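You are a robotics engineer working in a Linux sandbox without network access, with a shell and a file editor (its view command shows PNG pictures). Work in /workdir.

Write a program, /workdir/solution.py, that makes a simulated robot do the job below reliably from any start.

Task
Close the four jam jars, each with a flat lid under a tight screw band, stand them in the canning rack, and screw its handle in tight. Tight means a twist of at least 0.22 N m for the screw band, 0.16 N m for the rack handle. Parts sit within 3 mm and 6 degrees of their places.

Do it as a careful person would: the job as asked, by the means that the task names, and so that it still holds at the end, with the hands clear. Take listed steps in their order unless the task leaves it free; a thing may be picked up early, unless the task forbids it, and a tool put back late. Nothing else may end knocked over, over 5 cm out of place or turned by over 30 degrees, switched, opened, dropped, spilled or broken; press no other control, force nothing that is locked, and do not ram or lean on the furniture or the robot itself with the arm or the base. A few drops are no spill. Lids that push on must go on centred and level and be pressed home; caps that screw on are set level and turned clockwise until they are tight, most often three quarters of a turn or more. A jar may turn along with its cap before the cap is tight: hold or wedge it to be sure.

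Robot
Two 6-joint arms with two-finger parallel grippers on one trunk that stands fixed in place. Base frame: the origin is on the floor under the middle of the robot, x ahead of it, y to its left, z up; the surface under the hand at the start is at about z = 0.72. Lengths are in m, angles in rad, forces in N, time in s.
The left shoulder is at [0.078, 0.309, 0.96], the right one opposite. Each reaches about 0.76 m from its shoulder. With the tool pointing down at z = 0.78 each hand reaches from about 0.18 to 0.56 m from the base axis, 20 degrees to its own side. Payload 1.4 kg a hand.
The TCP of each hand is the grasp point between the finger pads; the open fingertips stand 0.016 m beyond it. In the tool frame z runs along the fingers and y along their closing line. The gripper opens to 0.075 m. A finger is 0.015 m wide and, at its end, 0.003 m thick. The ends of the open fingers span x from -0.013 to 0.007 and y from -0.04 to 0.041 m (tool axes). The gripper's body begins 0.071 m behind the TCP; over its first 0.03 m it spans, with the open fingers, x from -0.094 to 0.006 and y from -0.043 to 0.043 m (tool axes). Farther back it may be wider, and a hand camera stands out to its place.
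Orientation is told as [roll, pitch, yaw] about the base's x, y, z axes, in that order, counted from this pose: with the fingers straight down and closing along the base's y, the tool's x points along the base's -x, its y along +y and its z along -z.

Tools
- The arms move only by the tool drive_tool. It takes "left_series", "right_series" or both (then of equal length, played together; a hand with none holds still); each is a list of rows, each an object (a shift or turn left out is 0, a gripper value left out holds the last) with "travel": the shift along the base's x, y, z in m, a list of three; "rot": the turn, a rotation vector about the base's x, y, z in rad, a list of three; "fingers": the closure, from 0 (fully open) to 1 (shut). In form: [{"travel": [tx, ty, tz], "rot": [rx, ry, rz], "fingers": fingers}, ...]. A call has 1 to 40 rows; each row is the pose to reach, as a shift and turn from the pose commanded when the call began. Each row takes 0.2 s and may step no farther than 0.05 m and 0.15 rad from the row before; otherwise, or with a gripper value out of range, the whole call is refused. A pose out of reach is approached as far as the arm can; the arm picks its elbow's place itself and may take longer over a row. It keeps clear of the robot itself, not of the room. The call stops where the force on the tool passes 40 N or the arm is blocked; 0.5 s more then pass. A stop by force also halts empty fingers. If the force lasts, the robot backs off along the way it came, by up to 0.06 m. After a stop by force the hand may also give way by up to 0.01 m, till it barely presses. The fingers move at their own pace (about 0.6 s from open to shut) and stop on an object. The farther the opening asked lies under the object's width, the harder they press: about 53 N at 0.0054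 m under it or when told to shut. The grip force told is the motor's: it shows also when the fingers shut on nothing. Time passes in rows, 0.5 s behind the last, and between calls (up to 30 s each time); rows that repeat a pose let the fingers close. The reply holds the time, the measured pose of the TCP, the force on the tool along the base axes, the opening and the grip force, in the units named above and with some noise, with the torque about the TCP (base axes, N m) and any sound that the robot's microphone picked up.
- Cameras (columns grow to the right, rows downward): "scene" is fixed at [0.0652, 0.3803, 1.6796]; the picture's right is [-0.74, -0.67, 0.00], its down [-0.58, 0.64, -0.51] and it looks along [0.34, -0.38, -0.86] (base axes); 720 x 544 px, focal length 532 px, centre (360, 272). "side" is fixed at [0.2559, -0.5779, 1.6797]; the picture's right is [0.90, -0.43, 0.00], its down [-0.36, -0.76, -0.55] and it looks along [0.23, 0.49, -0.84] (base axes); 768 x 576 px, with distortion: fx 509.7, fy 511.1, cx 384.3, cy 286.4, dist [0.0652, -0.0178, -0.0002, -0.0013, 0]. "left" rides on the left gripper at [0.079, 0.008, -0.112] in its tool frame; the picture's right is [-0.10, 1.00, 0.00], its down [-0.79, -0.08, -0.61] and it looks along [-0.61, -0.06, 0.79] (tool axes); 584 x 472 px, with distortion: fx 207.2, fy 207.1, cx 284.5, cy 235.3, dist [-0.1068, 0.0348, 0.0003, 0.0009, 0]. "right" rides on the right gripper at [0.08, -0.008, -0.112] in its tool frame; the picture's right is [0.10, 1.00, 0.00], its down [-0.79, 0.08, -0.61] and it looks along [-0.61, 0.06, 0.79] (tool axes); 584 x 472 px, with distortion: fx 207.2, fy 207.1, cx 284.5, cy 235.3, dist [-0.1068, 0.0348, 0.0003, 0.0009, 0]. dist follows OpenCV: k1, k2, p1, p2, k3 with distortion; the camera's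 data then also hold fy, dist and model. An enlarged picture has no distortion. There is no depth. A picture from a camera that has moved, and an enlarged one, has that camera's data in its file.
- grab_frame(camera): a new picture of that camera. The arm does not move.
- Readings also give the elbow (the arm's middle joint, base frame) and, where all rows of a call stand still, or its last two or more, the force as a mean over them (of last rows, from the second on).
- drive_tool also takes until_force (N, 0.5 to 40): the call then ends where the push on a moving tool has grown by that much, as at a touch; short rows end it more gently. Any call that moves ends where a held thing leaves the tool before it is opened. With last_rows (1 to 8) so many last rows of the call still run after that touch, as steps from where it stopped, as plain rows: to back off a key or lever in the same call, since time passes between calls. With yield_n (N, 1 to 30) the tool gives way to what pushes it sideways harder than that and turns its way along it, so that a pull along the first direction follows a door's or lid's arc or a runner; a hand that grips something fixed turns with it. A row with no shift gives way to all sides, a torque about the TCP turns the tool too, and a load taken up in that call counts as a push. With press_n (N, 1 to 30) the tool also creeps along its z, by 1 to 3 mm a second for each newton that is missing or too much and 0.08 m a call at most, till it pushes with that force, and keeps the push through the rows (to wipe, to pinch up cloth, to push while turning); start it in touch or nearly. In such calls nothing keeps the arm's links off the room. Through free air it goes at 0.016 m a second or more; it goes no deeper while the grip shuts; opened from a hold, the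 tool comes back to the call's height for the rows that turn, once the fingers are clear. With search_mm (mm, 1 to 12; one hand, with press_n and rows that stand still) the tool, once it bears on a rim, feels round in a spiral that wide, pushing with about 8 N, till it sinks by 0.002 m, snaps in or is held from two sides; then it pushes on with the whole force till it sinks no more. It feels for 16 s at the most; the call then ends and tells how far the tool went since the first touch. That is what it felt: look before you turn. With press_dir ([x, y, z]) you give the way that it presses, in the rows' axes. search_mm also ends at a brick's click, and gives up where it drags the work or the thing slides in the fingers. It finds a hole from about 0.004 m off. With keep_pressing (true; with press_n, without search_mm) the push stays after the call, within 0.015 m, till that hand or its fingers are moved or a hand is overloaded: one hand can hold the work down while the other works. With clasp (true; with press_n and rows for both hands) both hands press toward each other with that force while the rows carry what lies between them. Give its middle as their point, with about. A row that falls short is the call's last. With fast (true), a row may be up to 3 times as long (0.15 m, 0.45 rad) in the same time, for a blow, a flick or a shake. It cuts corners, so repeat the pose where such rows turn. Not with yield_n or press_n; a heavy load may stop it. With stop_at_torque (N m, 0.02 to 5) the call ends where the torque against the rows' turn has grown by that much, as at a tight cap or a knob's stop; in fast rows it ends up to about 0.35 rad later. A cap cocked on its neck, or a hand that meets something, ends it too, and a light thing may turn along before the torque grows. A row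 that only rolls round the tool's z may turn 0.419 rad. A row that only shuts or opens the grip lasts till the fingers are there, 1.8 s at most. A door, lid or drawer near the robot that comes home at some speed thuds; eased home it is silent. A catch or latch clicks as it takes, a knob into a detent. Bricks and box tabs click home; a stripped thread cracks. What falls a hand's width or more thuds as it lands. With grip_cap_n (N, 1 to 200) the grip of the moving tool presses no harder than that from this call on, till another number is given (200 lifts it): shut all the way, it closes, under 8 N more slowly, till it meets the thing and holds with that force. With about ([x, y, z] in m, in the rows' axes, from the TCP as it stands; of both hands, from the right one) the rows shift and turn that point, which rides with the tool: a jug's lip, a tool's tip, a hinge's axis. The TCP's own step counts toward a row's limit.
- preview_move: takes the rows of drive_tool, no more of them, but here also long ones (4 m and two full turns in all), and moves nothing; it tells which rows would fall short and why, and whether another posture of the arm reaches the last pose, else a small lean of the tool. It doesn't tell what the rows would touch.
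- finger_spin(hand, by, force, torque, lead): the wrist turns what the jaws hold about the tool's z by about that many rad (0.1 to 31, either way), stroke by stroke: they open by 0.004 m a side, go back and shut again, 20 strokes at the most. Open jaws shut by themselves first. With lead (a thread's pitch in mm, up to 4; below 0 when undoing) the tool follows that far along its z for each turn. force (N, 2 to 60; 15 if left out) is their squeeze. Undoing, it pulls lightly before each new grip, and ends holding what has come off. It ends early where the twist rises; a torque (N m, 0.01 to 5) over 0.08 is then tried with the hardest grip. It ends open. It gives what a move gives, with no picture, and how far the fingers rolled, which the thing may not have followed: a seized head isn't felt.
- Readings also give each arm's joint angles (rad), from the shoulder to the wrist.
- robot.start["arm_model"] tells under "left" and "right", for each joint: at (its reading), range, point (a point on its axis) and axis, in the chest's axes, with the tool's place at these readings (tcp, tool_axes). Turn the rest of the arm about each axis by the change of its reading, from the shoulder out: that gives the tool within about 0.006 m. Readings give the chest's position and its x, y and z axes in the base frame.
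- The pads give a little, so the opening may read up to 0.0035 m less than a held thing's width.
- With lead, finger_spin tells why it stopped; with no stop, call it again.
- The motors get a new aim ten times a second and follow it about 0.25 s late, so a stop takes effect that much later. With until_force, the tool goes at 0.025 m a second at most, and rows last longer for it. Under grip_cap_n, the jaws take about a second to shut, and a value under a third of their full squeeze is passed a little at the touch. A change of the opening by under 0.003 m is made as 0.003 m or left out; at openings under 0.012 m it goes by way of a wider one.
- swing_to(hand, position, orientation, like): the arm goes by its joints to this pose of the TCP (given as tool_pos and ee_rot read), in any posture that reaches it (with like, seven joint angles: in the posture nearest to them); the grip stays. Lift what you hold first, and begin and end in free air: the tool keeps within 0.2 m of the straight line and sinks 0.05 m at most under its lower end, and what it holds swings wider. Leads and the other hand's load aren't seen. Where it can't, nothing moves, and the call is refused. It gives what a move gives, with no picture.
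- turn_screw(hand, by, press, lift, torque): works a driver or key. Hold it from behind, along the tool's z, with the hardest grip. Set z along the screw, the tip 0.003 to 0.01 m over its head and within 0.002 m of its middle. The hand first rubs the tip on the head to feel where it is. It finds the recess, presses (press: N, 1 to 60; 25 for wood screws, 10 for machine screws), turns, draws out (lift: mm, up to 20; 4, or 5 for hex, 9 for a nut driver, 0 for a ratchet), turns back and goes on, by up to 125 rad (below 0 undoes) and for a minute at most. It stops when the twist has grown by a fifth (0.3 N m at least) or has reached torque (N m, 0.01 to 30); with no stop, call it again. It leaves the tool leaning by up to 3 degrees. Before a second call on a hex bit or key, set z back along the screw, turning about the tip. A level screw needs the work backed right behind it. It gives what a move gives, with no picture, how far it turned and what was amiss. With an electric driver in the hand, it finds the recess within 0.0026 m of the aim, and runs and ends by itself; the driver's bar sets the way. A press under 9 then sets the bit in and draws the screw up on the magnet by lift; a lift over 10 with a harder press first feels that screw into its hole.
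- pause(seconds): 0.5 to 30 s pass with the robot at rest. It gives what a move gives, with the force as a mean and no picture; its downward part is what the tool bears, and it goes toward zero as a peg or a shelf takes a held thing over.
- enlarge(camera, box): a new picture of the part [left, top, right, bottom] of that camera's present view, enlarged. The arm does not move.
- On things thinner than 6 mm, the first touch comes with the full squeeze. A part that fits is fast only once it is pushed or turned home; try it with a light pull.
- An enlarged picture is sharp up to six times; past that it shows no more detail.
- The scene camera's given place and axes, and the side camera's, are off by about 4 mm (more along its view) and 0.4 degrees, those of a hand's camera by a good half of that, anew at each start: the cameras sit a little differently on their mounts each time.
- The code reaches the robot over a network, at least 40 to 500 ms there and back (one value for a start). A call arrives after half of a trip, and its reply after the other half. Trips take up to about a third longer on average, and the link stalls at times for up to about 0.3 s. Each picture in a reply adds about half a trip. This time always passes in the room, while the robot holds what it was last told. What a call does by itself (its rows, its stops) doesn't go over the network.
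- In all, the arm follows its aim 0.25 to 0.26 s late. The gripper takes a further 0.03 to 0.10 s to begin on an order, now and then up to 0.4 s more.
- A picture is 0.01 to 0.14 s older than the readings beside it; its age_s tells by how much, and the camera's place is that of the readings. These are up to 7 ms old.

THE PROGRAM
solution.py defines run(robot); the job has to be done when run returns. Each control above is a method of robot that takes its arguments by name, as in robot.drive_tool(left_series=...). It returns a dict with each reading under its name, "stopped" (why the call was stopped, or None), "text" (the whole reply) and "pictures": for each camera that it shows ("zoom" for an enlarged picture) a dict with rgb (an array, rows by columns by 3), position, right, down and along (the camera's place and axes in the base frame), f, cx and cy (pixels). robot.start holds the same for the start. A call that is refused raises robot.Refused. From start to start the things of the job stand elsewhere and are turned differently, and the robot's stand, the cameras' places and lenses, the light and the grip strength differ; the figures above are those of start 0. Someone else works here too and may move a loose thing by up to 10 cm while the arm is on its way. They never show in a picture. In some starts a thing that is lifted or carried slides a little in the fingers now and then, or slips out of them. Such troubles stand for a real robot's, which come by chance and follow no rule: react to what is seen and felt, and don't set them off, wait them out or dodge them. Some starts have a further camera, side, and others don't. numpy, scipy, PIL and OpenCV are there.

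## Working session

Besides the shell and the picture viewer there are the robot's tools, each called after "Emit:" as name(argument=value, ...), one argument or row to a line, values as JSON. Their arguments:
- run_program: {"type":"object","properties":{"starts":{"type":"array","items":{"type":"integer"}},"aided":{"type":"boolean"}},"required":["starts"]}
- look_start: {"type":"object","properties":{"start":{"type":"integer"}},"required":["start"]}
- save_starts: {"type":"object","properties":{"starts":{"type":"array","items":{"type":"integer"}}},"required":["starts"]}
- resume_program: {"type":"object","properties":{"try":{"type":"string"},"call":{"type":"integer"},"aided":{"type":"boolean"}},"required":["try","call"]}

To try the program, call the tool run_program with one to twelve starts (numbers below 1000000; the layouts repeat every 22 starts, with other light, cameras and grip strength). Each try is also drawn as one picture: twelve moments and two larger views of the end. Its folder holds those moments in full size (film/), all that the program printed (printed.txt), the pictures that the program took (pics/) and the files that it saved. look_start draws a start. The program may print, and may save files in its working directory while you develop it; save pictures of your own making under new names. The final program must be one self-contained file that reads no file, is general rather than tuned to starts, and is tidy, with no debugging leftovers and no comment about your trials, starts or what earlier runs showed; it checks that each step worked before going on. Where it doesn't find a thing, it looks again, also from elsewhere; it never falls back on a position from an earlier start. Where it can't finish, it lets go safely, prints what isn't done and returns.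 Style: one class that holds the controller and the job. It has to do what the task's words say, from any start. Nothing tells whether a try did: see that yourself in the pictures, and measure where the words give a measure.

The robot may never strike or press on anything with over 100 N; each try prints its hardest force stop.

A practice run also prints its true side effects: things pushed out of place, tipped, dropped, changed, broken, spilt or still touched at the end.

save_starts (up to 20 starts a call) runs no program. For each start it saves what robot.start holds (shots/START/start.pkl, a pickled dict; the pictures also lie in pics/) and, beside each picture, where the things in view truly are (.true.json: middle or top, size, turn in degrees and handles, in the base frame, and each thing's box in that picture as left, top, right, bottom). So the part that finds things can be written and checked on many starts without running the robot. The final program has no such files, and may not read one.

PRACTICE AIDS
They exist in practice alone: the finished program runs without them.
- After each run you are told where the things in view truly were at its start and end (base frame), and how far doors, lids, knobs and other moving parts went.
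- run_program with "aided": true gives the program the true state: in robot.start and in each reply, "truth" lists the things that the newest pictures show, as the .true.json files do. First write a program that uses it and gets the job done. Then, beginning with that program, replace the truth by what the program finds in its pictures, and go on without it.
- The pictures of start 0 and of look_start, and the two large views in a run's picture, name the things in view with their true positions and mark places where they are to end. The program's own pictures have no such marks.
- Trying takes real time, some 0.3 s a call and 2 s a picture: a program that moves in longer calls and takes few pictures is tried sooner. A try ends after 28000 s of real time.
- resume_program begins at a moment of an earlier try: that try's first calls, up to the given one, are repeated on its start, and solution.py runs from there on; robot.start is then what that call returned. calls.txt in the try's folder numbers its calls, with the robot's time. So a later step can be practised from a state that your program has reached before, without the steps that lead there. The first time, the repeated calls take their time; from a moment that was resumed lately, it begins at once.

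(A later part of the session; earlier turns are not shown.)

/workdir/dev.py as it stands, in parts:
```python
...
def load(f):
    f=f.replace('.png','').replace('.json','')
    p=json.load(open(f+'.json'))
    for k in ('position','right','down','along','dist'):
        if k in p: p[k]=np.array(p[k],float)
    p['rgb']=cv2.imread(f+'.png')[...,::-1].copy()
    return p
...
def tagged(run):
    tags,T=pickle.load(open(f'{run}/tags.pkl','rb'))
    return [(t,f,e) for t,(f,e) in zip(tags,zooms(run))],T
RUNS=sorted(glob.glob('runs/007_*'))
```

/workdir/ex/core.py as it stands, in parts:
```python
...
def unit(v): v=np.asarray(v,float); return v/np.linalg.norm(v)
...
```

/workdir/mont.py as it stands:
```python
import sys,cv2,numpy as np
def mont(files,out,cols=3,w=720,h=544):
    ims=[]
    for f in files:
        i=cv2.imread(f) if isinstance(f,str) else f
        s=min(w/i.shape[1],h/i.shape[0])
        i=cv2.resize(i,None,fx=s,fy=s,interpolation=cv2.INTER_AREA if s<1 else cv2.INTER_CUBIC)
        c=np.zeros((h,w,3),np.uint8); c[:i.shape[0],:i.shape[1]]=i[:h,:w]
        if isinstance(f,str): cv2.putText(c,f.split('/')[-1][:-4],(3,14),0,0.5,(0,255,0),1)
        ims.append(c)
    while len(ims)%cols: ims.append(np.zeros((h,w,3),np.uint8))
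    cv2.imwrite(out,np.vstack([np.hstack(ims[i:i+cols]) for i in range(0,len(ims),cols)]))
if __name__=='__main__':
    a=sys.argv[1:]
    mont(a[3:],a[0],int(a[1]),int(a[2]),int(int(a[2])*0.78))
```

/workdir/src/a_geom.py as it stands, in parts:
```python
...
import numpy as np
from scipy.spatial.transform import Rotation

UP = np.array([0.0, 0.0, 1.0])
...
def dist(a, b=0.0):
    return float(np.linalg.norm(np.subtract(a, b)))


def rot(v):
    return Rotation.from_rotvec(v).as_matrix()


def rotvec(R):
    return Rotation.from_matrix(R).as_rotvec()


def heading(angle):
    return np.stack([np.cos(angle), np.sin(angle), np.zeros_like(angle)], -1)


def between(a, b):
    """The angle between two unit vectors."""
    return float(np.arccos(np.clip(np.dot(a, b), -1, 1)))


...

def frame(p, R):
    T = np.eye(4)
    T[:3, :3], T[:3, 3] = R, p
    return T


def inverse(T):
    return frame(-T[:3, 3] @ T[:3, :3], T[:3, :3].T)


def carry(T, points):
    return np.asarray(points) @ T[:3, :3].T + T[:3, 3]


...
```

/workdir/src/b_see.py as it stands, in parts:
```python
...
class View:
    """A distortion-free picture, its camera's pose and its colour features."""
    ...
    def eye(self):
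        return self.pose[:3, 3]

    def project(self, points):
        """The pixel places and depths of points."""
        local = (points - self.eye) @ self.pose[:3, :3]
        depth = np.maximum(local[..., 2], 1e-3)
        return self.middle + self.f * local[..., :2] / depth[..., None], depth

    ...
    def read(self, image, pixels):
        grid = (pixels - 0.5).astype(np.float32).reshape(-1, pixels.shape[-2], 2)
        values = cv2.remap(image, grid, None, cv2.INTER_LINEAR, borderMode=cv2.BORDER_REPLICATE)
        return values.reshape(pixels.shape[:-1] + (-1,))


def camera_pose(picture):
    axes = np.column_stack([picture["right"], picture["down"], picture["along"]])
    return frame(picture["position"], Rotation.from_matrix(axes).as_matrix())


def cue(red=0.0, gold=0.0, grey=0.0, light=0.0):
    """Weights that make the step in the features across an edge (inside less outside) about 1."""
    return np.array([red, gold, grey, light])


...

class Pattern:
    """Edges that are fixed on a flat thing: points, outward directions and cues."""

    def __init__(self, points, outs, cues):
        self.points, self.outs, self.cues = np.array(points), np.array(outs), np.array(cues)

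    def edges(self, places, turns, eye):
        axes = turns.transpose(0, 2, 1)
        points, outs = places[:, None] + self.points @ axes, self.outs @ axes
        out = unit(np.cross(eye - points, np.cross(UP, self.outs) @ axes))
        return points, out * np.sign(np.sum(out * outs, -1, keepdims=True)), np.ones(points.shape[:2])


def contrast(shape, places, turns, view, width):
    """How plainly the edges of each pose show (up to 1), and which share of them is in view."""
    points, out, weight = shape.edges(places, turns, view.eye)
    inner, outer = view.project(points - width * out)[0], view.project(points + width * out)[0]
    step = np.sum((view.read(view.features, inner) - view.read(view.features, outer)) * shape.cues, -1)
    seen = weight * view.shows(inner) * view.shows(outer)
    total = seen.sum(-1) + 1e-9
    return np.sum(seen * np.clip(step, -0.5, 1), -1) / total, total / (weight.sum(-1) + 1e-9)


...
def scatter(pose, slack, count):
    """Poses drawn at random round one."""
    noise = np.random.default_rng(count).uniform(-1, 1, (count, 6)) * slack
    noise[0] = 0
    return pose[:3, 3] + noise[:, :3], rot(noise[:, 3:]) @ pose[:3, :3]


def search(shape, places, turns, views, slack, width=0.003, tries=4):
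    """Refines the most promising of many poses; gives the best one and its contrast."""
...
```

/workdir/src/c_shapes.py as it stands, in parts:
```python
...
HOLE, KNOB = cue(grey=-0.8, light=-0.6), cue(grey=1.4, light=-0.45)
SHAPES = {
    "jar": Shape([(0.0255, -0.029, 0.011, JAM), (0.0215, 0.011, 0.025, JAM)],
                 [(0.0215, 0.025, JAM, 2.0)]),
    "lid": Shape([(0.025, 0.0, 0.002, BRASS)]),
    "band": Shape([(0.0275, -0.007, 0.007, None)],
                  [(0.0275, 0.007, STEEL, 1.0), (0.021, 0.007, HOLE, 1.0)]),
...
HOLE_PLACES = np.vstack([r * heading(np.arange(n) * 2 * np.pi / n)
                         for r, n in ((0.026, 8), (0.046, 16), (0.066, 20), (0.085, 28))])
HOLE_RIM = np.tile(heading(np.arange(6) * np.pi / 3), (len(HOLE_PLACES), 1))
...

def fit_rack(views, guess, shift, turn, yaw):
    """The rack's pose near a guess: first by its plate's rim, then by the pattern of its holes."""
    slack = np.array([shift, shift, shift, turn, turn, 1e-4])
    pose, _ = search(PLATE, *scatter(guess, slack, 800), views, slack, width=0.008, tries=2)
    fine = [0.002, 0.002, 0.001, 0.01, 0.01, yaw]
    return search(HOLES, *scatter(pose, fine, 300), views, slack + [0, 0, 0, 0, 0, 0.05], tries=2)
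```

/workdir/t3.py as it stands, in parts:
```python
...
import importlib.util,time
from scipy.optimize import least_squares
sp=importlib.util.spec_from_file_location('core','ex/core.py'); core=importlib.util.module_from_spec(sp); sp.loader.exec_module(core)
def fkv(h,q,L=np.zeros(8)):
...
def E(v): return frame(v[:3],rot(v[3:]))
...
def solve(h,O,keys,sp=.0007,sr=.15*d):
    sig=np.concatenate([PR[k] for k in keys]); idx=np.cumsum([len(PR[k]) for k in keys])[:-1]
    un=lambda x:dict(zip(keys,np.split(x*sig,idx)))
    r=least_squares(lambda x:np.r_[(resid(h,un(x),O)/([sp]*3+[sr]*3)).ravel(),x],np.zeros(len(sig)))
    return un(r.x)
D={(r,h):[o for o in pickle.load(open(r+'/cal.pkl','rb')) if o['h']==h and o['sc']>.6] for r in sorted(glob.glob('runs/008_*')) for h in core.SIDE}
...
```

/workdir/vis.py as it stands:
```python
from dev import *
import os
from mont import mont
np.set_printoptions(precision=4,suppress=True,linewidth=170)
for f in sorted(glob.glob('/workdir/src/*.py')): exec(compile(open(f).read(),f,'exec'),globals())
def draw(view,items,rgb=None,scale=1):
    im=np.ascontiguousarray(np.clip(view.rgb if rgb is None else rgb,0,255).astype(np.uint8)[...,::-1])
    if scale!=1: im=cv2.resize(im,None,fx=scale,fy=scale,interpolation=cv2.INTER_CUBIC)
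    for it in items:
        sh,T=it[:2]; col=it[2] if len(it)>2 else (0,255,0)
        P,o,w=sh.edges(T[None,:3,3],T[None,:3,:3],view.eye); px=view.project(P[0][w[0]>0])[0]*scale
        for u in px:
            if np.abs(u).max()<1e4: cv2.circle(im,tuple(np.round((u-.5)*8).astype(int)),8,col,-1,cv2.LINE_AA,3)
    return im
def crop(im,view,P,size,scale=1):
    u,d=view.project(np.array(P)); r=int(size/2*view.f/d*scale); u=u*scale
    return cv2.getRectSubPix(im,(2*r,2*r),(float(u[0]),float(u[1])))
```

```bash
cd /workdir
cat > t5.py <<'E'
from vis import *
import importlib.util,time
sp=importlib.util.spec_from_file_location('core','ex/core.py'); core=importlib.util.module_from_spec(sp); sp.loader.exec_module(core)
def toolview(f,e):
    h=e[2]['camera']; rd=e[4]; Tt=frame(rd[h+'_tool_pos'],Rotation.from_euler('xyz',rd[h+'_ee_rot']).as_matrix()@core.R0)
    p=load(f); return View(p,inverse(Tt)@camera_pose(p)),p
def warp(v,p,target,half,n=500):
    # virtual picture in tool axes, looking at target
    z=unit(target-v.eye); x=unit(np.cross([-1,0,0.],z)); x=x*np.sign(x[1]); y=np.cross(z,x); u=np.linspace(-half,half,n)
    P=target+u[None,:,None]*x+u[:,None,None]*y; m=(v.project(P)[0]-.5).astype(np.float32)
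    return cv2.remap(p['rgb'],m[...,0],m[...,1],cv2.INTER_CUBIC)[...,::-1].copy(),lambda Q:(np.stack([((Q-v.eye)/((Q-v.eye)@z)[:,None]*dist(target,v.eye))@a for a in(x,y)],-1)+half)/2/half*(n-1)
if __name__=='__main__':
  ims=[]
  for r in RUNS[:4]:
    Z,T=tagged(r)
    for h in core.SIDE:
        c=[(f,e) for tag,f,e in Z if e[2]['camera']==h and tag[0]=='rack']
        if len(c)<2: continue
        v,p=toolview(*c[1]); im,pr=warp(v,p,np.array([0,0,-.005]),.062,640)
        for s in(-1,1):
            Q=np.array([[.005,s*.0375,-.03],[.005,s*.0375,.016],[-.006,s*.0375,.016],[-.022,s*.0375,0],[-.042,s*.0375,-.02]]); cv2.polylines(im,[pr(Q).astype(np.int32)],False,(0,255,0),1)
        ims.append(im[130:520])
  mont(ims[:6],'v/m.png',3,640,390)
E
python3 t5.py
```

```text
(no output)
```

View /workdir/v/m.png

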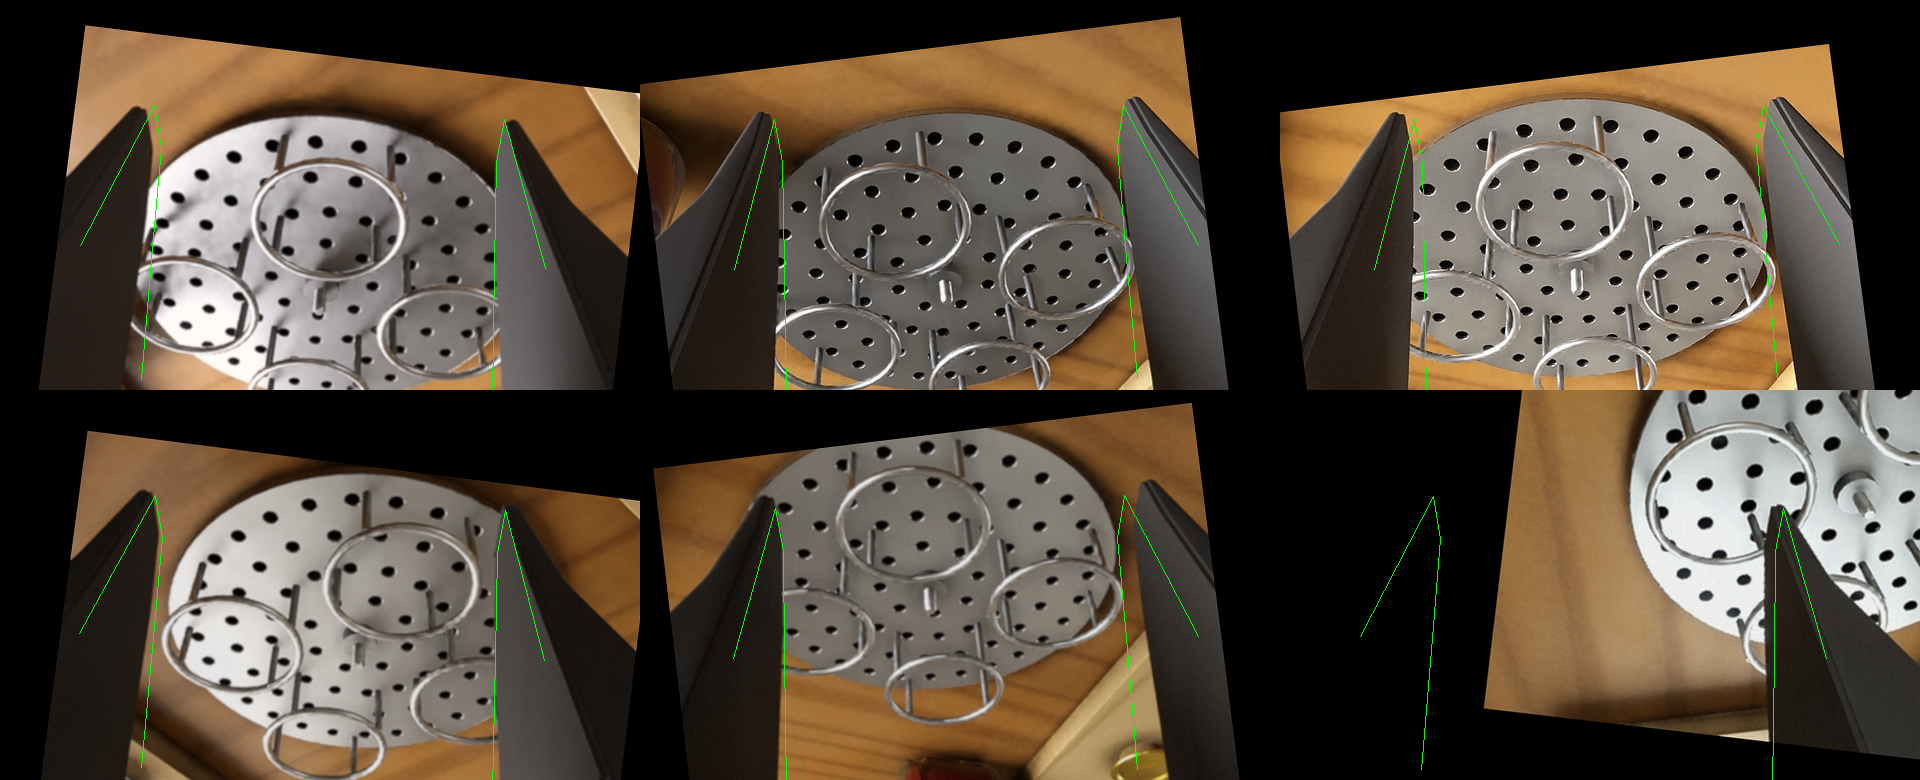

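```bash
cd /workdir && python3 - <<'E'
s=open('src/b_see.py').read()
a=s.index('class Pattern:'); b=s.index('def contrast(')
s=s[:a]+'''class Pattern:
    """Edges that are fixed on a thing, given as outlines with the direction of their outside."""

    def __init__(self, starts, ends, outs, colour, count=1):
        starts, ends = np.array(starts), np.array(ends)
        shares = (np.arange(count) + 0.5)[:, None, None] / count
        self.points = (starts + shares * (ends - starts)).reshape(-1, 3)
        self.alongs, self.outs = np.tile(ends - starts, (count, 1)), np.tile(outs, (count, 1))
        self.cues = np.tile(colour, (len(self.points), 1))

    def edges(self, places, turns, eye):
        axes = turns.transpose(0, 2, 1)
        points = places[:, None] + self.points @ axes
        out = unit(np.cross(eye - points, self.alongs @ axes))
        out *= np.sign(np.sum(out * (self.outs @ axes), -1, keepdims=True))
        return points, out, np.ones(points.shape[:2])


'''+s[b:]
open('src/b_see.py','w').write(s)
s=open('src/c_shapes.py').read()
a=s.index('HOLES = '); b=s.index('def fit_rack')
s=s[:a]+'''HOLE_EDGES = np.repeat(HOLE_PLACES, 6, 0) + 0.003 * HOLE_RIM
HOLES = Pattern(HOLE_EDGES - 1e-4 * np.cross(UP, HOLE_RIM), HOLE_EDGES + 1e-4 * np.cross(UP, HOLE_RIM),
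                HOLE_RIM, cue(light=-0.9))


def finger_outline(gap):
    """The edges of both fingertips as the hand's own camera sees them, in the tool's frame."""
    starts, ends, outs = [], [], []
    for side in (-1, 1):
        line = np.array(FINGER_LINE) + [0, gap / 2, 0]
        line[:, 1] *= side
        starts, ends = starts + list(line[:-1]), ends + list(line[1:])
        outs += [[0, -side, 0], [0, -side, 0], [0, 0, 1], [0, side, 0], [0, side, 0]]
    return Pattern(starts, ends, outs, KNOB, count=8)


FINGER_LINE = [(-0.018, 0, 0.003), (-0.005, 0, 0.016), (0.006, 0, 0.016), (0.006, 0.0025, 0.016), (0.006, 0.004, 0.003), (0.006, 0.006, -0.01)]


'''+s[b:]
open('src/c_shapes.py','w').write(s)
E
cat > t6.py <<'E'
from t5 import *
ims=[];res=[]
sh=finger_outline(0.075)
for r in RUNS:
    Z,T=tagged(r)
    for h in core.SIDE:
        best=[]
        for tag,f,e in Z:
            if e[2]['camera']!=h: continue
            v,p=toolview(f,e)
            if contrast(sh,np.zeros((1,3)),np.eye(3)[None],v,.004)[1][0]<.99 or v.f<280: continue
            sl=np.array([.005]*3+[.001]*3)
            F,sc=search(sh,*scatter(np.eye(4),sl,300),[v],sl,.002)
            best.append((sc,F,v,p))
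        if not best: continue
        best.sort(key=lambda b:-b[0]); t=np.array([b[1][:3,3] for b in best[:4]])*1e3
        print(r[-7:],h,len(best),np.round([b[0] for b in best[:4]],2),t.mean(0).round(2),t.std(0).round(2),int(best[0][2].f)); res.append(t.mean(0))
        sc,F,v,p=best[0]; im=draw(v,[(sh,F)],p['rgb'],4)
        if v.f>400: ims+=[crop(im,v,carry(F,[0,s*.039,.008]),.035,4) for s in(-1,1)]
print(np.mean(res,0),np.std(res,0)); mont(ims[:12],'v/m.png',6,330,330)
E
python3 t6.py
```

```text
_start0 left 5 [0.72 0.65 0.56 0.51] [ 1.75 -0.82 -3.59] [0.49 0.44 1.07] 683
_start0 right 4 [0.73 0.69 0.5  0.44] [ 2.89 -0.34 -4.07] [1.63 1.68 4.04] 423
start12 left 4 [0.53 0.33 0.27 0.23] [-2.85 -1.77 -1.54] [1.66 0.72 1.72] 422
start12 right 5 [0.78 0.7  0.54 0.42] [ 4.15  0.17 -5.04] [0.28 0.56 0.84] 418
start13 left 4 [0.52 0.5  0.47 0.39] [ 0.43 -2.03 -0.88] [0.35 0.31 0.86] 694
start13 right 5 [0.86 0.68 0.48 0.41] [ 4.74  0.93 -5.33] [0.38 0.6  0.55] 419
start17 left 5 [0.8  0.74 0.71 0.71] [-2.58  0.23  5.53] [0.48 0.85 0.82] 665
start17 right 3 [0.8  0.62 0.59] [ 2.73  1.22 -2.34] [0.46 0.34 0.95] 421
start21 left 3 [0.65 0.46 0.4 ] [ 0.72  0.15 -2.9 ] [0.17 0.63 0.92] 418
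start21 right 3 [0.82 0.58 0.34] [ 0.87  0.11 -1.85] [0.41 0.75 0.16] 426
start46 left 3 [0.75 0.74 0.59] [ 1.81 -0.18 -0.92] [0.28 0.69 0.73] 415
start46 right 4 [0.77 0.69 0.63 0.5 ] [-1.11  0.87  1.63] [0.5  0.6  0.84] 419
start48 left 3 [0.57 0.38 0.27] [ 1.49 -0.53 -3.68] [3.4  1.29 0.74] 419
start48 right 3 [0.81 0.57 0.25] [ 2.67  0.8  -1.44] [0.53 0.41 0.28] 417
start52 left 6 [0.77 0.76 0.59 0.55] [ 1.69 -1.3  -3.71] [1.42 0.47 0.8 ] 689
start52 right 4 [0.85 0.85 0.77 0.51] [ 5.24  1.6  -2.38] [0.39 0.8  0.48] 426
start58 left 4 [0.74 0.59 0.49 0.41] [-0.18  1.45  2.5 ] [0.38 0.46 0.54] 661
start58 right 4 [0.9  0.83 0.54 0.47] [ 2.22 -1.38  0.74] [0.54 0.27 0.81] 419
start60 left 3 [0.78 0.66 0.61] [ 2.45  2.09 -2.7 ] [0.11 0.48 0.62] 411
start60 right 4 [0.7  0.65 0.55 0.51] [ 0.79 -0.05 -1.65] [0.48 0.79 1.18] 418
[ 1.4957  0.0615 -1.681 ] [2.0713 1.1125 2.5803]
```

View /workdir/v/m.png

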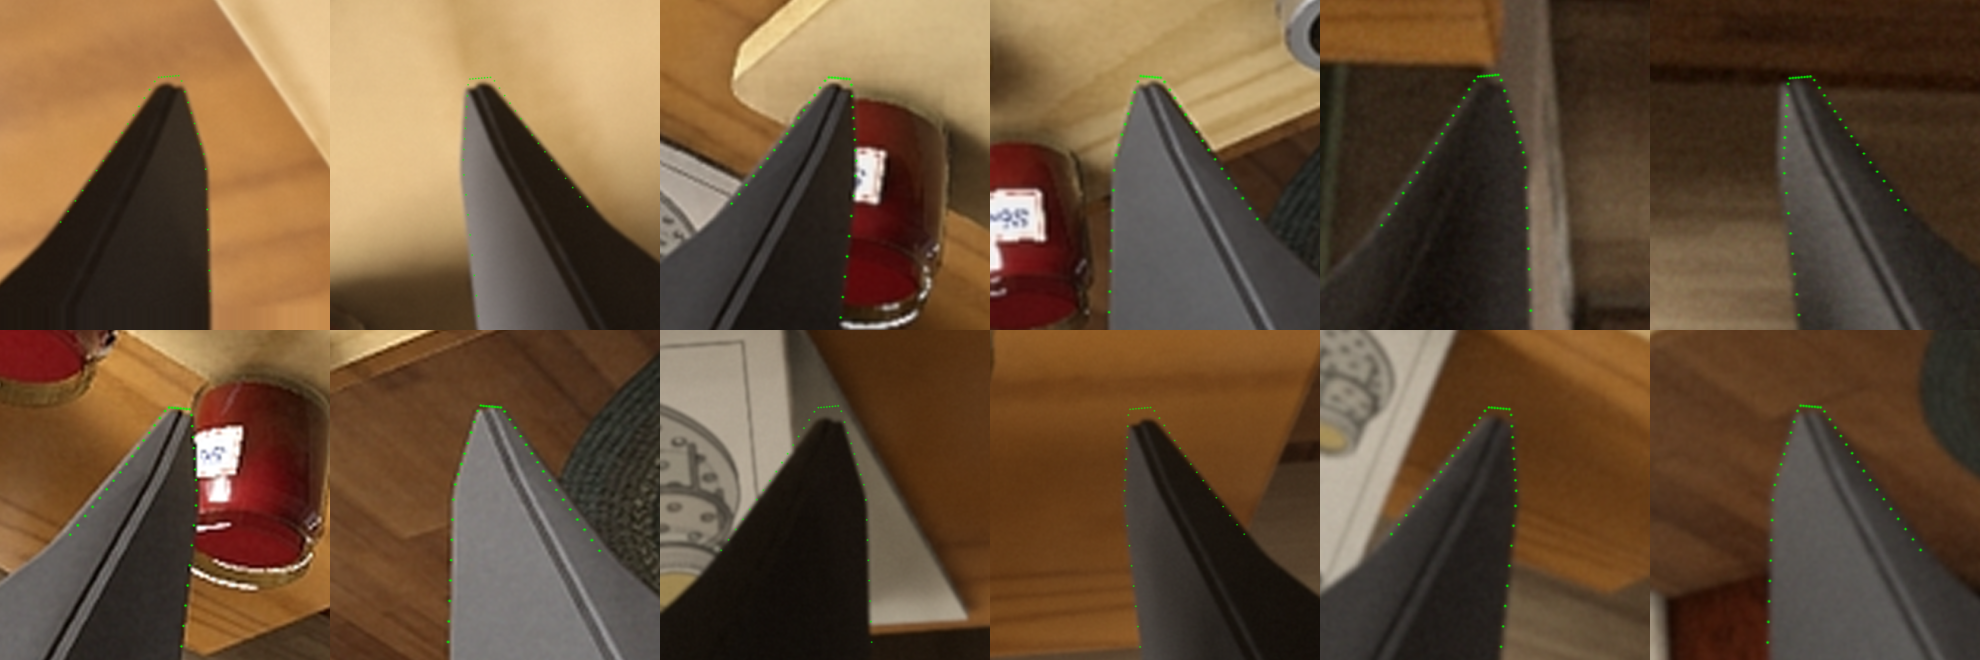

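```bash
cd /workdir && cat > t7.py <<'E'
import t3
from t5 import *
from scipy.optimize import minimize
d=np.pi/180
PP={}
for (r,h),O in t3.D.items():
    P=t3.solve(h,O,['off','mount','rack','sag','back','base']); PP[r.replace('008','007'),h]=P
pickle.dump(PP,open('pp.pkl','wb'))
for k in ('sag','back','base'): print(k,(np.mean([P[k] for P in PP.values()],0)/d).round(2),(np.std([P[k] for P in PP.values()],0)/d).round(2))
V=[]; sh=finger_outline(0.075)
for (r,h),P in PP.items():
    Z,T=tagged(r); c=[]
    for tag,f,e in Z:
        if e[2]['camera']!=h: continue
        v,p=toolview(f,e); v.pose=t3.E(P['mount'])@v.pose
        s,share=contrast(sh,np.zeros((1,3)),np.eye(3)[None],v,.002)
        if share[0]>.5 and v.f>280: c.append((s[0],v))
    c.sort(key=lambda a:-a[0]); V+=[(r,h,v) for s,v in c[:4]]
import vis
def setl(x):
    x=x*1e-3; vis.FINGER_LINE[:]=[(x[0],x[1],0.003),(x[2],x[1],x[3]),(x[4],x[1],x[3]),(x[4],x[5],x[3]),(x[4],x[6],.003),(x[4],x[7],-.01)]
def cost(x,w):
    setl(x); sh=finger_outline(.075); return -np.mean([contrast(sh,np.zeros((1,3)),np.eye(3)[None],v,w)[0][0] for r,h,v in V])
x=np.array([-18,.5,-5,15.5,6,2.5,4.3,6.5])
for w in(.0012,.0007):
    x=minimize(cost,x,args=(w,),method='Powell',options=dict(xtol=.05,ftol=1e-3)).x; print(x.round(2),cost(x,w))
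setl(x); sh=finger_outline(.075); sl=np.array([.005]*3+[.001]*3)
t=np.array([search(sh,*scatter(np.eye(4),sl,300),[v],sl,.002)[0][:3,3]*1e3 for r,h,v in V[::4]]); print(t.round(1),t.mean(0),t.std(0))
E
python3 t7.py
```

```text
sag [ 0.38  0.49 -0.23  0.17  0.53  0.45] [0.05 0.36 0.47 0.08 0.13 0.07]
back [-0.14 -0.05 -0.01 -0.01 -0.07 -0.05] [0.01 0.01 0.01 0.01 0.02 0.01]
base [ 0.14  0.06 -0.11  0.05 -1.02 -0.  ] [0.54 0.21 0.13 0.14 0.2  0.05]
[-17.56   0.05  -3.87  14.85   6.13   2.49   4.71   7.01] -0.7978015125675003
[-21.38   1.33  -8.43  19.69   3.32   4.17   7.1    9.79] -0.6541128758034586
[[ 0.4 -0.3 -0.3]
 [-0.7 -0.2  0.6]
 [ 0.2  0.   1.1]
 [ 0.  -0.5 -0.2]
 [ 0.6 -0.1  0.8]
 [-0.   0.7  0.3]
 [-0.   0.5  0.7]
 [-0.2 -0.4 -0.1]] [ 0.0431 -0.0335  0.3629] [0.3729 0.3905 0.4659]
```

```bash
cd /workdir && python3 - <<'E'
s=open('src/c_shapes.py').read()
a=s.index('def finger_outline'); b=s.index('def fit_rack')
s=s[:a]+'''def finger_outline(gap):
    """The edges of both fingertips as the hand's own camera sees them, in the tool's frame."""
    line = np.array([(-17.5, 0, 3), (-4, 0, 15), (6, 0, 15), (6, 2.5, 15), (6, 4.7, 3), (6, 7, -10)]) / 1000
    line[:, 1] += gap / 2
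    outs = np.array([(0, -1, 0), (0, -1, 0), (0, 0, 1), (0, 1, 0), (0, 1, 0)])
    starts, ends, outs = (np.vstack([a, a * [1, -1, 1]]) for a in (line[:-1], line[1:], outs))
    return Pattern(starts, ends, outs, KNOB, count=8)


'''+s[b:]
open('src/c_shapes.py','w').write(s)
s=open('src/a_geom.py').read()
a=s.index('def frame(p, R)'); b=s.index('def carry')
s=s[:a]+'''def frame(p, R):
    """The 4 x 4 pose (or poses) with these places and axes."""
    p, R = np.asarray(p, float), np.asarray(R, float)
    T = np.zeros(np.broadcast_shapes(p.shape[:-1], R.shape[:-2]) + (4, 4))
    T[..., :3, :3], T[..., :3, 3], T[..., 3, 3] = R, p, 1
    return T


def inverse(T):
    return np.linalg.inv(T)


'''+s[b:]
s=s.replace("from scipy.spatial.transform","from scipy.optimize import least_squares\nfrom scipy.spatial.transform")
open('src/a_geom.py','w').write(s)
E
cat > src/d_arm.py <<'E'


# ---------------------------------------------------------------- the arms

DOWN = np.diag([-1.0, 1.0, -1.0])
UPPER_ARM, FOREARM, FOREARM_BEND, WRIST = 0.264, 0.25224, 0.2402, 0.074
WRIST_TO_TCP = np.array([0.044, 0.0, 0.1662])
JOINT_RANGE = np.array([[-1.4, 1.4], [-1.536, 2.059], [0.4, 3.054], [-1.536, 1.536], [0.035, 3.107],
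                        [-2.059, 2.059]])
JOINT_PLAY = np.radians([0.14, 0.05, 0.01, 0.01, 0.07, 0.05])


class Arm:
    """One arm's kinematics, and how its true pose differs from what its motors tell.

    The errors are the joints' zero points, the shoulder's place and lean, the camera's place
    and lean on the hand, and the links' sag; they are estimated from sightings of the rack.
    """

    USUAL = np.r_[np.zeros(9), np.radians([0, -1, 0]), np.zeros(6), np.radians([0.4, 0.5, -0.2, 0.2, 0.5, 0.45])]
    DOUBT = np.r_[np.radians([1.5, 1, 1, 3, 2.5, 3]), 0.015, 0.012, 0.004, np.radians([0.25, 0.3, 0.1]),
                  0.003, 0.002, 0.003, np.radians([0.2] * 3), np.radians([0.1, 0.4, 0.4, 0.1, 0.15, 0.1])]

    def __init__(self, name, side):
        self.name, self.side = name, side
        self.shoulder = np.array([0.06, 0.3 * side, 0.96])
        self.usual, self.doubt, self.errors = self.USUAL.copy(), self.DOUBT.copy(), self.USUAL.copy()
        self.sightings = []
        self.joints, self.play, self.gap = None, np.zeros(6), 0.075
        self.held = None

    def forward(self, q):
        """The pose that the readings tell at joint angles q."""
        swing, shoulder, elbow, wrist, tip, roll = np.moveaxis(q, -1, 0)
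        forearm, lean = shoulder + elbow - FOREARM_BEND, np.pi - shoulder - elbow - wrist
        out = 0.02 + UPPER_ARM * np.sin(shoulder) + FOREARM * np.sin(forearm) + WRIST * np.sin(lean)
        up = UPPER_ARM * np.cos(shoulder) + FOREARM * np.cos(forearm) - WRIST * np.cos(lean)
        angles = np.stack([-self.side * swing, -lean, self.side * (tip - np.pi / 2)], -1)
        R = Rotation.from_euler("ZYX", angles).as_matrix() @ rot(self.side * roll[..., None] * UP) @ DOWN
        wrist_place = out[..., None] * heading(-self.side * swing) + up[..., None] * UP
        return frame(self.shoulder + wrist_place + R @ WRIST_TO_TCP, R)

    def backward(self, T):
        """The joint angles at which the readings tell pose T; the elbow is straight if it is too far."""
        x, z = T[..., :3, 0], T[..., :3, 2]
        wrist_place = T[..., :3, 3] - T[..., :3, :3] @ WRIST_TO_TCP - self.shoulder
        bearing = np.arctan2(wrist_place[..., 1], wrist_place[..., 0])
        outward, across = heading(bearing), heading(bearing + np.pi / 2)
        aside = np.sum(z * across, -1)
        link = unit(z - aside[..., None] * across)
        joint = wrist_place - WRIST * link
        out, up = np.sum(joint * outward, -1) - 0.02, joint[..., 2]
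        bend = np.arccos(np.clip((out ** 2 + up ** 2 - UPPER_ARM ** 2 - FOREARM ** 2)
                                 / (2 * UPPER_ARM * FOREARM), -1, 1))
        shoulder = np.arctan2(out, up) - np.arctan2(FOREARM * np.sin(bend), UPPER_ARM + FOREARM * np.cos(bend))
        lean = np.arctan2(np.sum(link * outward, -1), -link[..., 2])
        pivot = np.cross(link, across)
        roll = np.arctan2(np.sum(x * np.cross(z, pivot), -1), -np.sum(x * pivot, -1))
        elbow = bend + FOREARM_BEND
        return np.stack([-self.side * bearing, shoulder, elbow, np.pi - lean - shoulder - elbow,
                         np.pi / 2 + self.side * np.arcsin(np.clip(aside, -1, 1)), self.side * roll], -1)

    def joint_errors(self, q, errors):
        _, shoulder, elbow, wrist, tip, _ = np.moveaxis(q, -1, 0)
        forearm, lean = np.sin(shoulder + elbow - FOREARM_BEND), np.sin(shoulder + elbow + wrist)
        k, zero = errors[18:], 0 * lean
        return errors[:6] + np.stack([zero, k[0] * np.sin(shoulder) + k[1] * forearm,
                                      k[2] * forearm + k[3] * lean, k[4] * lean, k[5] * np.cos(tip), zero], -1)

    def base(self, errors):
        R = rot(errors[9:12])
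        return frame(errors[6:9] + self.shoulder - R @ self.shoulder, R)

    def pose_at(self, q, errors=None):
        """The hand's true pose at joint readings q."""
        errors = self.errors if errors is None else errors
        return self.base(errors) @ self.forward(q + self.joint_errors(q, errors))

    def joints_for(self, T):
        """The joint readings at which the hand truly has pose T."""
        q = self.backward(inverse(self.base(self.errors)) @ T)
        return q - self.joint_errors(q - self.errors[:6], self.errors)

    def mount(self, errors=None):
        errors = self.errors if errors is None else errors
        return frame(errors[12:15], rot(errors[15:18]))

    @staticmethod
    def room(q):
        """How far joint angles stay from the nearest end of their ranges."""
        return np.minimum(q - JOINT_RANGE[:, 0], JOINT_RANGE[:, 1] - q).min(-1)

    @property
    def pose(self):
        return self.pose_at(self.joints + self.play)

    def bearing(self, place):
        return float(np.arctan2(place[1] - self.shoulder[1], place[0] - self.shoulder[0]))

    def read(self, reply):
        turn = Rotation.from_euler("xyz", reply[self.name + "_ee_rot"]).as_matrix()
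        joints = self.backward(frame(reply[self.name + "_tool_pos"], turn @ DOWN))
        if self.joints is not None:
            self.play = np.clip(self.play - (joints - self.joints), -JOINT_PLAY, JOINT_PLAY)
        self.joints, self.gap = joints, reply[self.name + "_finger_gap"]
        self.force = np.array(reply[self.name + "_ft_force"])
        self.torque = np.array(reply[self.name + "_ft_torque"])

    def calibrate(self):
        """Fits the errors to the sightings; gives how far each of them is then still off."""
        joints, seen, truly = (np.array(a) for a in zip(*self.sightings))

        def misses(errors):
            found = self.pose_at(joints, errors) @ self.mount(errors) @ seen
            turn = rotvec(found[:, :3, :3] @ truly[:, :3, :3].transpose(0, 2, 1))
            return np.hstack([(found[:, :3, 3] - truly[:, :3, 3]) / 0.0006, turn / np.radians(0.1)])

        best = least_squares(lambda x: np.r_[misses(self.usual + x * self.doubt).ravel(), x],
                             (self.errors - self.usual) / self.doubt)
        self.errors = self.usual + best.x * self.doubt
        return np.abs(misses(self.errors)).max(1)
E
cat > t8.py <<'E'
from vis import *
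d=np.pi/180
PP=pickle.load(open('pp.pkl','rb')); rng=np.random.default_rng(0)
for n in (3,5,8,12,50):
  R=[];C=[]
  for r in sorted(glob.glob('runs/008_*')):
    for h,s in(('left',1),('right',-1)):
        O=[o for o in pickle.load(open(r+'/cal.pkl','rb')) if o['h']==h and o['sc']>.6]
        S=[(o['q']-JOINT_PLAY*np.sign(o['q']-o['q0']),o['X']@inverse(o['V'])@o['F'],o['G']) for o in O]
        a=Arm(h,s); a.usual[12:15]=PP[r.replace('008','007'),h]['mount'][:3]+rng.normal(0,.0005,3); a.doubt[12:15]=.0007
        a.sightings=[S[i] for i in rng.permutation(len(S))[:n]]; a.calibrate()
        q,se,G=(np.array(x) for x in zip(*S)); F=a.pose_at(q)@a.mount()@se
        R.append([np.sqrt(((F[:,:3,3]-G[:,:3,3])**2).sum(1).mean())*1e3,np.sqrt((rotvec(F[:,:3,:3]@G[0,:3,:3].T)**2).sum(1).mean())/d])
        assert np.abs(a.joints_for(a.pose_at(q))-q).max()<2e-4
        if n not in(8,50): continue
        Z,T=tagged(r.replace('008','007')); a.joints=None
        for tag,f,e in Z:
            if e[2]['camera']!=h: continue
            a.read(e[4])
            if tag[0]!='close': continue
            k=[k for k in SHAPES if k in tag[1]][0]; t=[t for t in T if np.allclose(t['centre'],tag[2])][0]
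            if t['tilt']>0: continue
            p=load(f); v=View(p,a.pose@a.mount()@inverse(a.forward(a.joints))@camera_pose(p)); G=frame(tag[2],np.eye(3))
            sl=np.array([.01]*3+[.03,.03,1e-3]); F,sc=search(SHAPES[k],*scatter(G,sl,300),[v],sl)
            e=F[:3,3]-tag[2]; ray=unit(tag[2]-v.eye); C.append((k,sc,*(e*1e3),e@ray*1e3,dist(e-ray*(e@ray))*1e3,between(F[:3,2],UP)/d))
  print(n,np.round(np.array(R).T,2).tolist())
  for k in('jar','lid','band'):
    c=np.array([c[1:] for c in C if c[0]==k])
    if len(c): print('  ',k,len(c),'score,xyz,along,across,tilt',c.mean(0).round(2),c.std(0).round(2))
E
python3 t8.py
```

```text
3 [[1.16, 2.33, 1.14, 0.84, 2.57, 1.24, 1.01, 0.97], [0.14, 0.38, 0.16, 0.11, 0.39, 0.13, 0.14, 0.19]]
5 [[1.04, 1.23, 1.27, 0.84, 1.42, 1.04, 0.61, 0.97], [0.13, 0.18, 0.14, 0.13, 0.14, 0.13, 0.11, 0.19]]Traceback (most recent call last):
  File "/workdir/t8.py", line 14, in <module>
    assert np.abs(a.joints_for(a.pose_at(q))-q).max()<2e-4
           ^^^^^^^^^^^^^^^^^^^^^^^^^^^^^^^^^^^^^^^^^^^^^^^
AssertionError
```

```bash
cd /workdir && sed -i 's/<2e-4/<1e-3/' t8.py && python3 t8.py
```

```text
3 [[1.16, 2.33, 1.14, 0.84, 2.57, 1.24, 1.01, 0.97], [0.14, 0.38, 0.16, 0.11, 0.39, 0.13, 0.14, 0.19]]
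5 [[1.04, 1.23, 1.27, 0.84, 1.42, 1.04, 0.61, 0.97], [0.13, 0.18, 0.14, 0.13, 0.14, 0.13, 0.11, 0.19]]
8 [[1.15, 0.95, 0.78, 0.85, 1.92, 0.72, 0.61, 0.87], [0.14, 0.14, 0.09, 0.12, 0.16, 0.11, 0.11, 0.17]]
   jar 11 score,xyz,along,across,tilt [ 0.71 -0.16 -0.03  0.05 -0.06  1.42  1.75] [0.05 2.32 1.23 1.18 2.4  0.73 1.69]
   lid 16 score,xyz,along,across,tilt [ 0.97  1.77 -0.54 -3.92  4.25  1.39  0.6 ] [0.02 1.16 0.87 1.05 1.23 0.71 0.35]
   band 13 score,xyz,along,across,tilt [ 0.94  0.88 -0.16 -2.31  2.4   1.76  1.45] [0.04 1.7  1.13 0.84 1.1  0.97 0.4 ]
12 [[1.0, 0.86, 0.82, 0.92, 1.3, 0.69, 0.68, 0.83], [0.14, 0.15, 0.09, 0.12, 0.14, 0.1, 0.11, 0.17]]
50 [[0.87, 0.77, 0.74, 0.7, 1.22, 0.64, 0.51, 0.73], [0.12, 0.13, 0.08, 0.1, 0.13, 0.09, 0.1, 0.15]]
   jar 11 score,xyz,along,across,tilt [ 0.71 -0.11  0.01  0.05  0.01  1.3   1.76] [0.05 2.33 0.94 0.88 2.26 0.55 1.67]
   lid 16 score,xyz,along,across,tilt [ 0.97  2.03 -0.45 -3.73  4.22  1.42  0.55] [0.02 1.31 0.95 0.79 1.15 0.58 0.34]
   band 13 score,xyz,along,across,tilt [ 0.94  1.13 -0.13 -2.37  2.56  1.8   1.38] [0.04 1.97 1.03 0.55 0.93 1.21 0.45]
```

```bash
cd /workdir
cat > t9.py <<'E'
from vis import *
d=np.pi/180
def rp(rd,h): return frame(rd[h+'_tool_pos'],Rotation.from_euler('xyz',rd[h+'_ee_rot']).as_matrix()@DOWN)
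def feat(q):
    b=q[:,1]+q[:,2]-.2402; ph=np.pi-q[:,1]-q[:,2]-q[:,3]; c5=np.sin(q[:,4]); s5=np.cos(q[:,4])
    return np.c_[np.ones(len(q)),np.sin(q[:,1]),np.sin(b),np.sin(ph),np.cos(ph)*np.cos(q[:,5]),s5*np.cos(ph),np.sin(ph)*np.sin(q[:,5])]
allq=[];alld=[];alls=[];ids=[]
for ri,r in enumerate(RUNS):
    L=pickle.load(open(r+'/log.pkl','rb'))
    for h,s in(('left',1),('right',-1)):
        a=Arm(h,s); M0=rp(L[0][4],h) if h=='right' else None
        seq=[(e[2][h+'_series'][-1],rp(e[4],h),e[3]['stopped'],'out of reach' in e[3]['text']) for e in L if e[1]=='drive_tool' and h+'_series' in e[2]]
        n=next((i for i,x in enumerate(seq) if x[2] or x[3]),len(seq)); seq=seq[:n]
        if n<8: continue
        q=a.backward(np.array([x[1] for x in seq]))
        def cmd(x):
            C=frame(seq[0][1][:3,3]+x[:3],rot(x[3:])@seq[0][1][:3,:3]); o=[C]
            for row,*_ in seq[1:]:
                C=frame(C[:3,3]+row['travel'],rot(row['rot'])@C[:3,:3]); o.append(C)
            return a.backward(np.array(o))
        ids.append((r,h,q,cmd,np.sign(np.diff(q,axis=0,prepend=q[:1]))))
print(len(ids),sum(len(i[2]) for i in ids))
X=np.zeros((len(ids),6)); X[:,2]=.005
for it in range(30):
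    Dq=np.vstack([(c(x)-q)[1:] for (r,h,q,c,sg),x in zip(ids,X)]); F=np.vstack([feat(i[2])[1:] for i in ids]); S=np.vstack([i[4][1:] for i in ids])
    W=[np.linalg.lstsq(np.c_[F[:,1:],S[:,j]],Dq[:,j],rcond=None)[0] for j in range(6)]
    pred=lambda q,sg:np.stack([np.c_[feat(q)[:,1:],sg[:,j]]@W[j] for j in range(6)],1)
    X=np.array([least_squares(lambda x:(c(x)-q-pred(q,sg))[1:].ravel(),x0).x for (r,h,q,c,sg),x0 in zip(ids,X)])
print((np.array(W)/d).round(2)); print('res',np.array([((c(x)-q-pred(q,sg))[1:]/d).std(0) for (r,h,q,c,sg),x in zip(ids,X)]).round(2)); print((X*([1e3]*3+[1/d]*3)).round(1))
E
python3 t9.py
```

```text
20 342Traceback (most recent call last):
  File "/workdir/t9.py", line 25, in <module>
    Dq=np.vstack([(c(x)-q)[1:] for (r,h,q,c,sg),x in zip(ids,X)]); F=np.vstack([feat(i[2])[1:] for i in ids]); S=np.vstack([i[4][1:] for i in ids])
                   ~~~~^~
ValueError: operands could not be broadcast together with shapes (18,6) (17,6) 
```

```bash
cd /workdir && sed -i 's/def cmd(x):/def cmd(x,seq=seq,a=a):/' t9.py && python3 t9.py
```

```text
20 342
[[-0.24  0.05  0.15  0.31 -0.29 -1.13  0.15]
 [ 0.47 -2.    1.59  1.82  0.51  3.04  0.57]
 [-1.13  1.89 -1.53 -1.22 -0.96 -4.85  0.32]
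 [ 0.75 -2.18  0.97  1.77  0.52  4.76  0.37]
 [-0.32 -0.12  1.09  0.63 -1.17 -0.68  0.13]
 [ 0.19 -0.63 -0.25  0.06  0.34  1.63  0.04]]
res [[0.12 0.71 0.52 0.6  0.23 0.26]
 [0.1  0.38 0.33 0.4  0.27 0.2 ]
 [0.16 1.2  1.22 0.6  0.39 0.24]
 [0.18 0.52 0.85 0.56 0.31 0.35]
 [0.24 0.4  0.38 0.32 0.31 0.39]
 [0.19 0.34 0.43 0.48 0.37 0.25]
 [0.1  0.57 0.51 0.43 0.52 0.25]
 [0.16 0.66 0.66 0.46 0.28 0.25]
 [0.19 0.57 0.58 0.59 0.26 0.23]
 [0.18 0.58 0.45 0.34 0.28 0.2 ]
 [0.2  0.6  0.71 0.83 0.45 0.37]
 [0.16 0.45 0.49 0.55 0.34 0.32]
 [0.13 0.45 0.41 0.34 0.34 0.29]
 [0.16 0.48 0.62 0.53 0.25 0.36]
 [0.16 0.45 0.72 0.66 0.42 0.36]
 [0.15 0.36 0.45 0.53 0.28 0.26]
 [0.1  0.47 0.33 0.25 0.27 0.34]
 [0.12 0.48 0.39 0.45 0.32 0.26]
 [0.13 0.54 0.5  0.51 0.36 0.36]
 [0.15 0.42 0.47 0.26 0.4  0.28]]
[[ 1.8  1.1 -5.2 -0.1  0.2  0.2]
 [ 0.4 -0.3 -7.3  0.9  0.7 -0.2]
 [ 0.5 -1.8 -0.8  0.4 -0.1 -0.3]
 [ 1.3  0.9 -3.  -0.6 -0.1 -0. ]
 [ 1.6  0.3 -1.1  0.4 -0.1 -0. ]
 [-1.5 -0.5 -0.9 -0.5  0.1 -0.1]
 [ 2.5  2.7 -4.6 -0.6  0.2 -0.8]
 [ 0.3  0.6 -5.4  0.3  0.4 -0. ]
 [ 1.7  0.1 -1.3  0.5 -0.   0.1]
 [-0.8 -1.7 -6.6  0.7  0.9 -0.3]
 [ 4.8  2.5 -5.1  0.   0.1  0.4]
 [-0.8  0.5 -7.1  0.8  0.1 -0.1]
 [ 2.6  4.  -4.1  0.2  0.1 -0.1]
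 [-0.6  0.2 -5.2  0.6  0.3 -0.2]
 [ 1.4 -1.6 -1.6  0.5 -0.3 -0.1]
 [ 1.  -2.  -5.9  0.6  0.2 -0.1]
 [ 1.8  0.4 -0.6  0.5 -0.2 -0. ]
 [-1.1  1.8 -0.5 -0.3  0.1  0.1]
 [ 2.5  3.7 -5.5 -0.   0.1 -0.1]
 [-1.5 -0.2 -0.4 -0.3 -0.2 -0. ]]
```

```bash
cd /workdir && cat > t10.py <<'E'
from vis import *
d=np.pi/180
def rp(rd,h): return frame(rd[h+'_tool_pos'],Rotation.from_euler('xyz',rd[h+'_ee_rot']).as_matrix()@DOWN)
L=pickle.load(open('runs/007_start0/log.pkl','rb')); h='right'; a=Arm(h,-1); M=rp(L[0][4],h); C=M
for e in L:
    if e[1]=='drive_tool' and h+'_series' in e[2]:
        row=e[2][h+'_series'][-1]; N=rp(e[4],h); A=frame(M[:3,3]+row['travel'],rot(row['rot'])@M[:3,:3]); C=frame(C[:3,3]+row['travel'],rot(row['rot'])@C[:3,:3])
        f=lambda x:' '.join('%5.1f'%v for v in x)
        print('dq',f((a.backward(N)-a.backward(M))/d),'| cum',f((a.backward(C)-a.backward(N))/d),'| mm',f((C-N)[:3,3]*1e3),'r %.2f'%dist(N[:2,3],a.shoulder[:2]),len(e[2][h+'_series']))
        M=N
E
python3 t10.py
```

```text
dq -32.5   1.4  14.3 -18.8  -0.1  35.5 | cum  -0.1   0.8   0.0  -0.2  -0.1   0.7 | mm   0.5  -0.5  -3.8 r 0.27 9
dq  55.4  30.9 -42.6 -11.6  -0.6   2.9 | cum   0.2   1.0  -0.7   1.1   0.2  -0.4 | mm  -1.7   0.8  -5.2 r 0.50 9
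dq  32.7   0.5  -0.2   0.8   0.6  -0.1 | cum   0.1   0.9  -0.8   1.2   0.3  -0.4 | mm  -1.6  -1.2  -4.1 r 0.50 6
dq  26.2   0.4  -1.6   1.2   0.3   0.2 | cum   0.0   0.9  -0.2   0.5   0.2  -0.2 | mm  -0.5  -1.5  -7.2 r 0.50 5
dq -14.0  -4.6  25.8 -24.9   0.2  -0.5 | cum  -0.3  -1.0   0.5  -0.4  -0.1   0.0 | mm   1.1  -1.7   5.6 r 0.49 3
dq  -0.3 -12.9  17.2  21.3  -0.7   0.5 | cum  -0.2  -0.8   0.1   0.9   0.0   0.0 | mm  -1.9  -2.6   4.2 r 0.32 4
dq  -6.6  -2.1   3.5  -7.8  -1.2  61.9 | cum  -0.1  -0.8   0.1  -0.3   0.2   0.4 | mm   2.7  -0.2   4.3 r 0.36 9
dq  12.3   1.4  -2.2   1.0   1.0 -123.9 | cum   0.3  -0.8   0.1  -0.3   0.2  -0.5 | mm   1.1   2.5   4.7 r 0.37 17
dq -37.2   5.5  -9.9  -2.3 -23.4  51.6 | cum  -0.3   1.0  -0.9  -0.3  -0.6   0.3 | mm   4.7  -0.2  -1.5 r 0.40 11
dq  30.9   4.2   6.3 -42.0  22.9  10.4 | cum   0.1   0.5  -0.8  -0.5   0.3  -0.2 | mm   4.6   2.4   2.1 r 0.53 5
dq -17.8  14.7 -27.2  56.4   0.5  -0.2 | cum  -0.2   0.9  -0.8   0.6   0.5  -0.2 | mm   0.4  -2.9  -3.0 r 0.42 6
dq -12.4  -8.5  18.3  -6.4   0.4  -0.4 | cum  -0.2  -1.1   0.5  -0.6   0.3  -0.4 | mm   2.1  -2.9   4.7 r 0.36 3
dq  -0.3  16.7 -34.3   2.4  -0.1  -0.3 | cum  -0.2   0.4  -0.1   0.3   0.2  -0.1 | mm  -1.8  -2.6  -3.1 r 0.51 3
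dq  -9.3  -1.0   6.5  -1.4   0.2  -0.2 | cum  -0.1  -1.5   0.4  -0.5  -0.2   0.1 | mm   3.3  -1.0  10.4 r 0.48 2
dq  -1.6   3.9 -12.1  -7.3  -0.1   0.1 | cum  -0.3   0.6   0.0  -0.5  -0.5   0.2 | mm   0.8  -1.2  -4.7 r 0.56 2
dq -11.9  -9.9  23.5  11.4  -0.2   0.1 | cum  -0.1  -1.0   0.2   0.4  -0.4  -0.0 | mm  -0.2   0.7   6.7 r 0.42 4
dq   6.2   3.8 -11.7 -15.6  -0.3   0.3 | cum   0.1   0.9  -0.6  -0.6  -0.2  -0.3 | mm   4.0   0.1  -3.8 r 0.53 3
dq -10.7 -23.4  24.5  21.8   0.0  -0.6 | cum  -0.4  -0.9   0.4   0.3   0.0  -0.3 | mm  -3.3  -1.1   4.1 r 0.35 5
```

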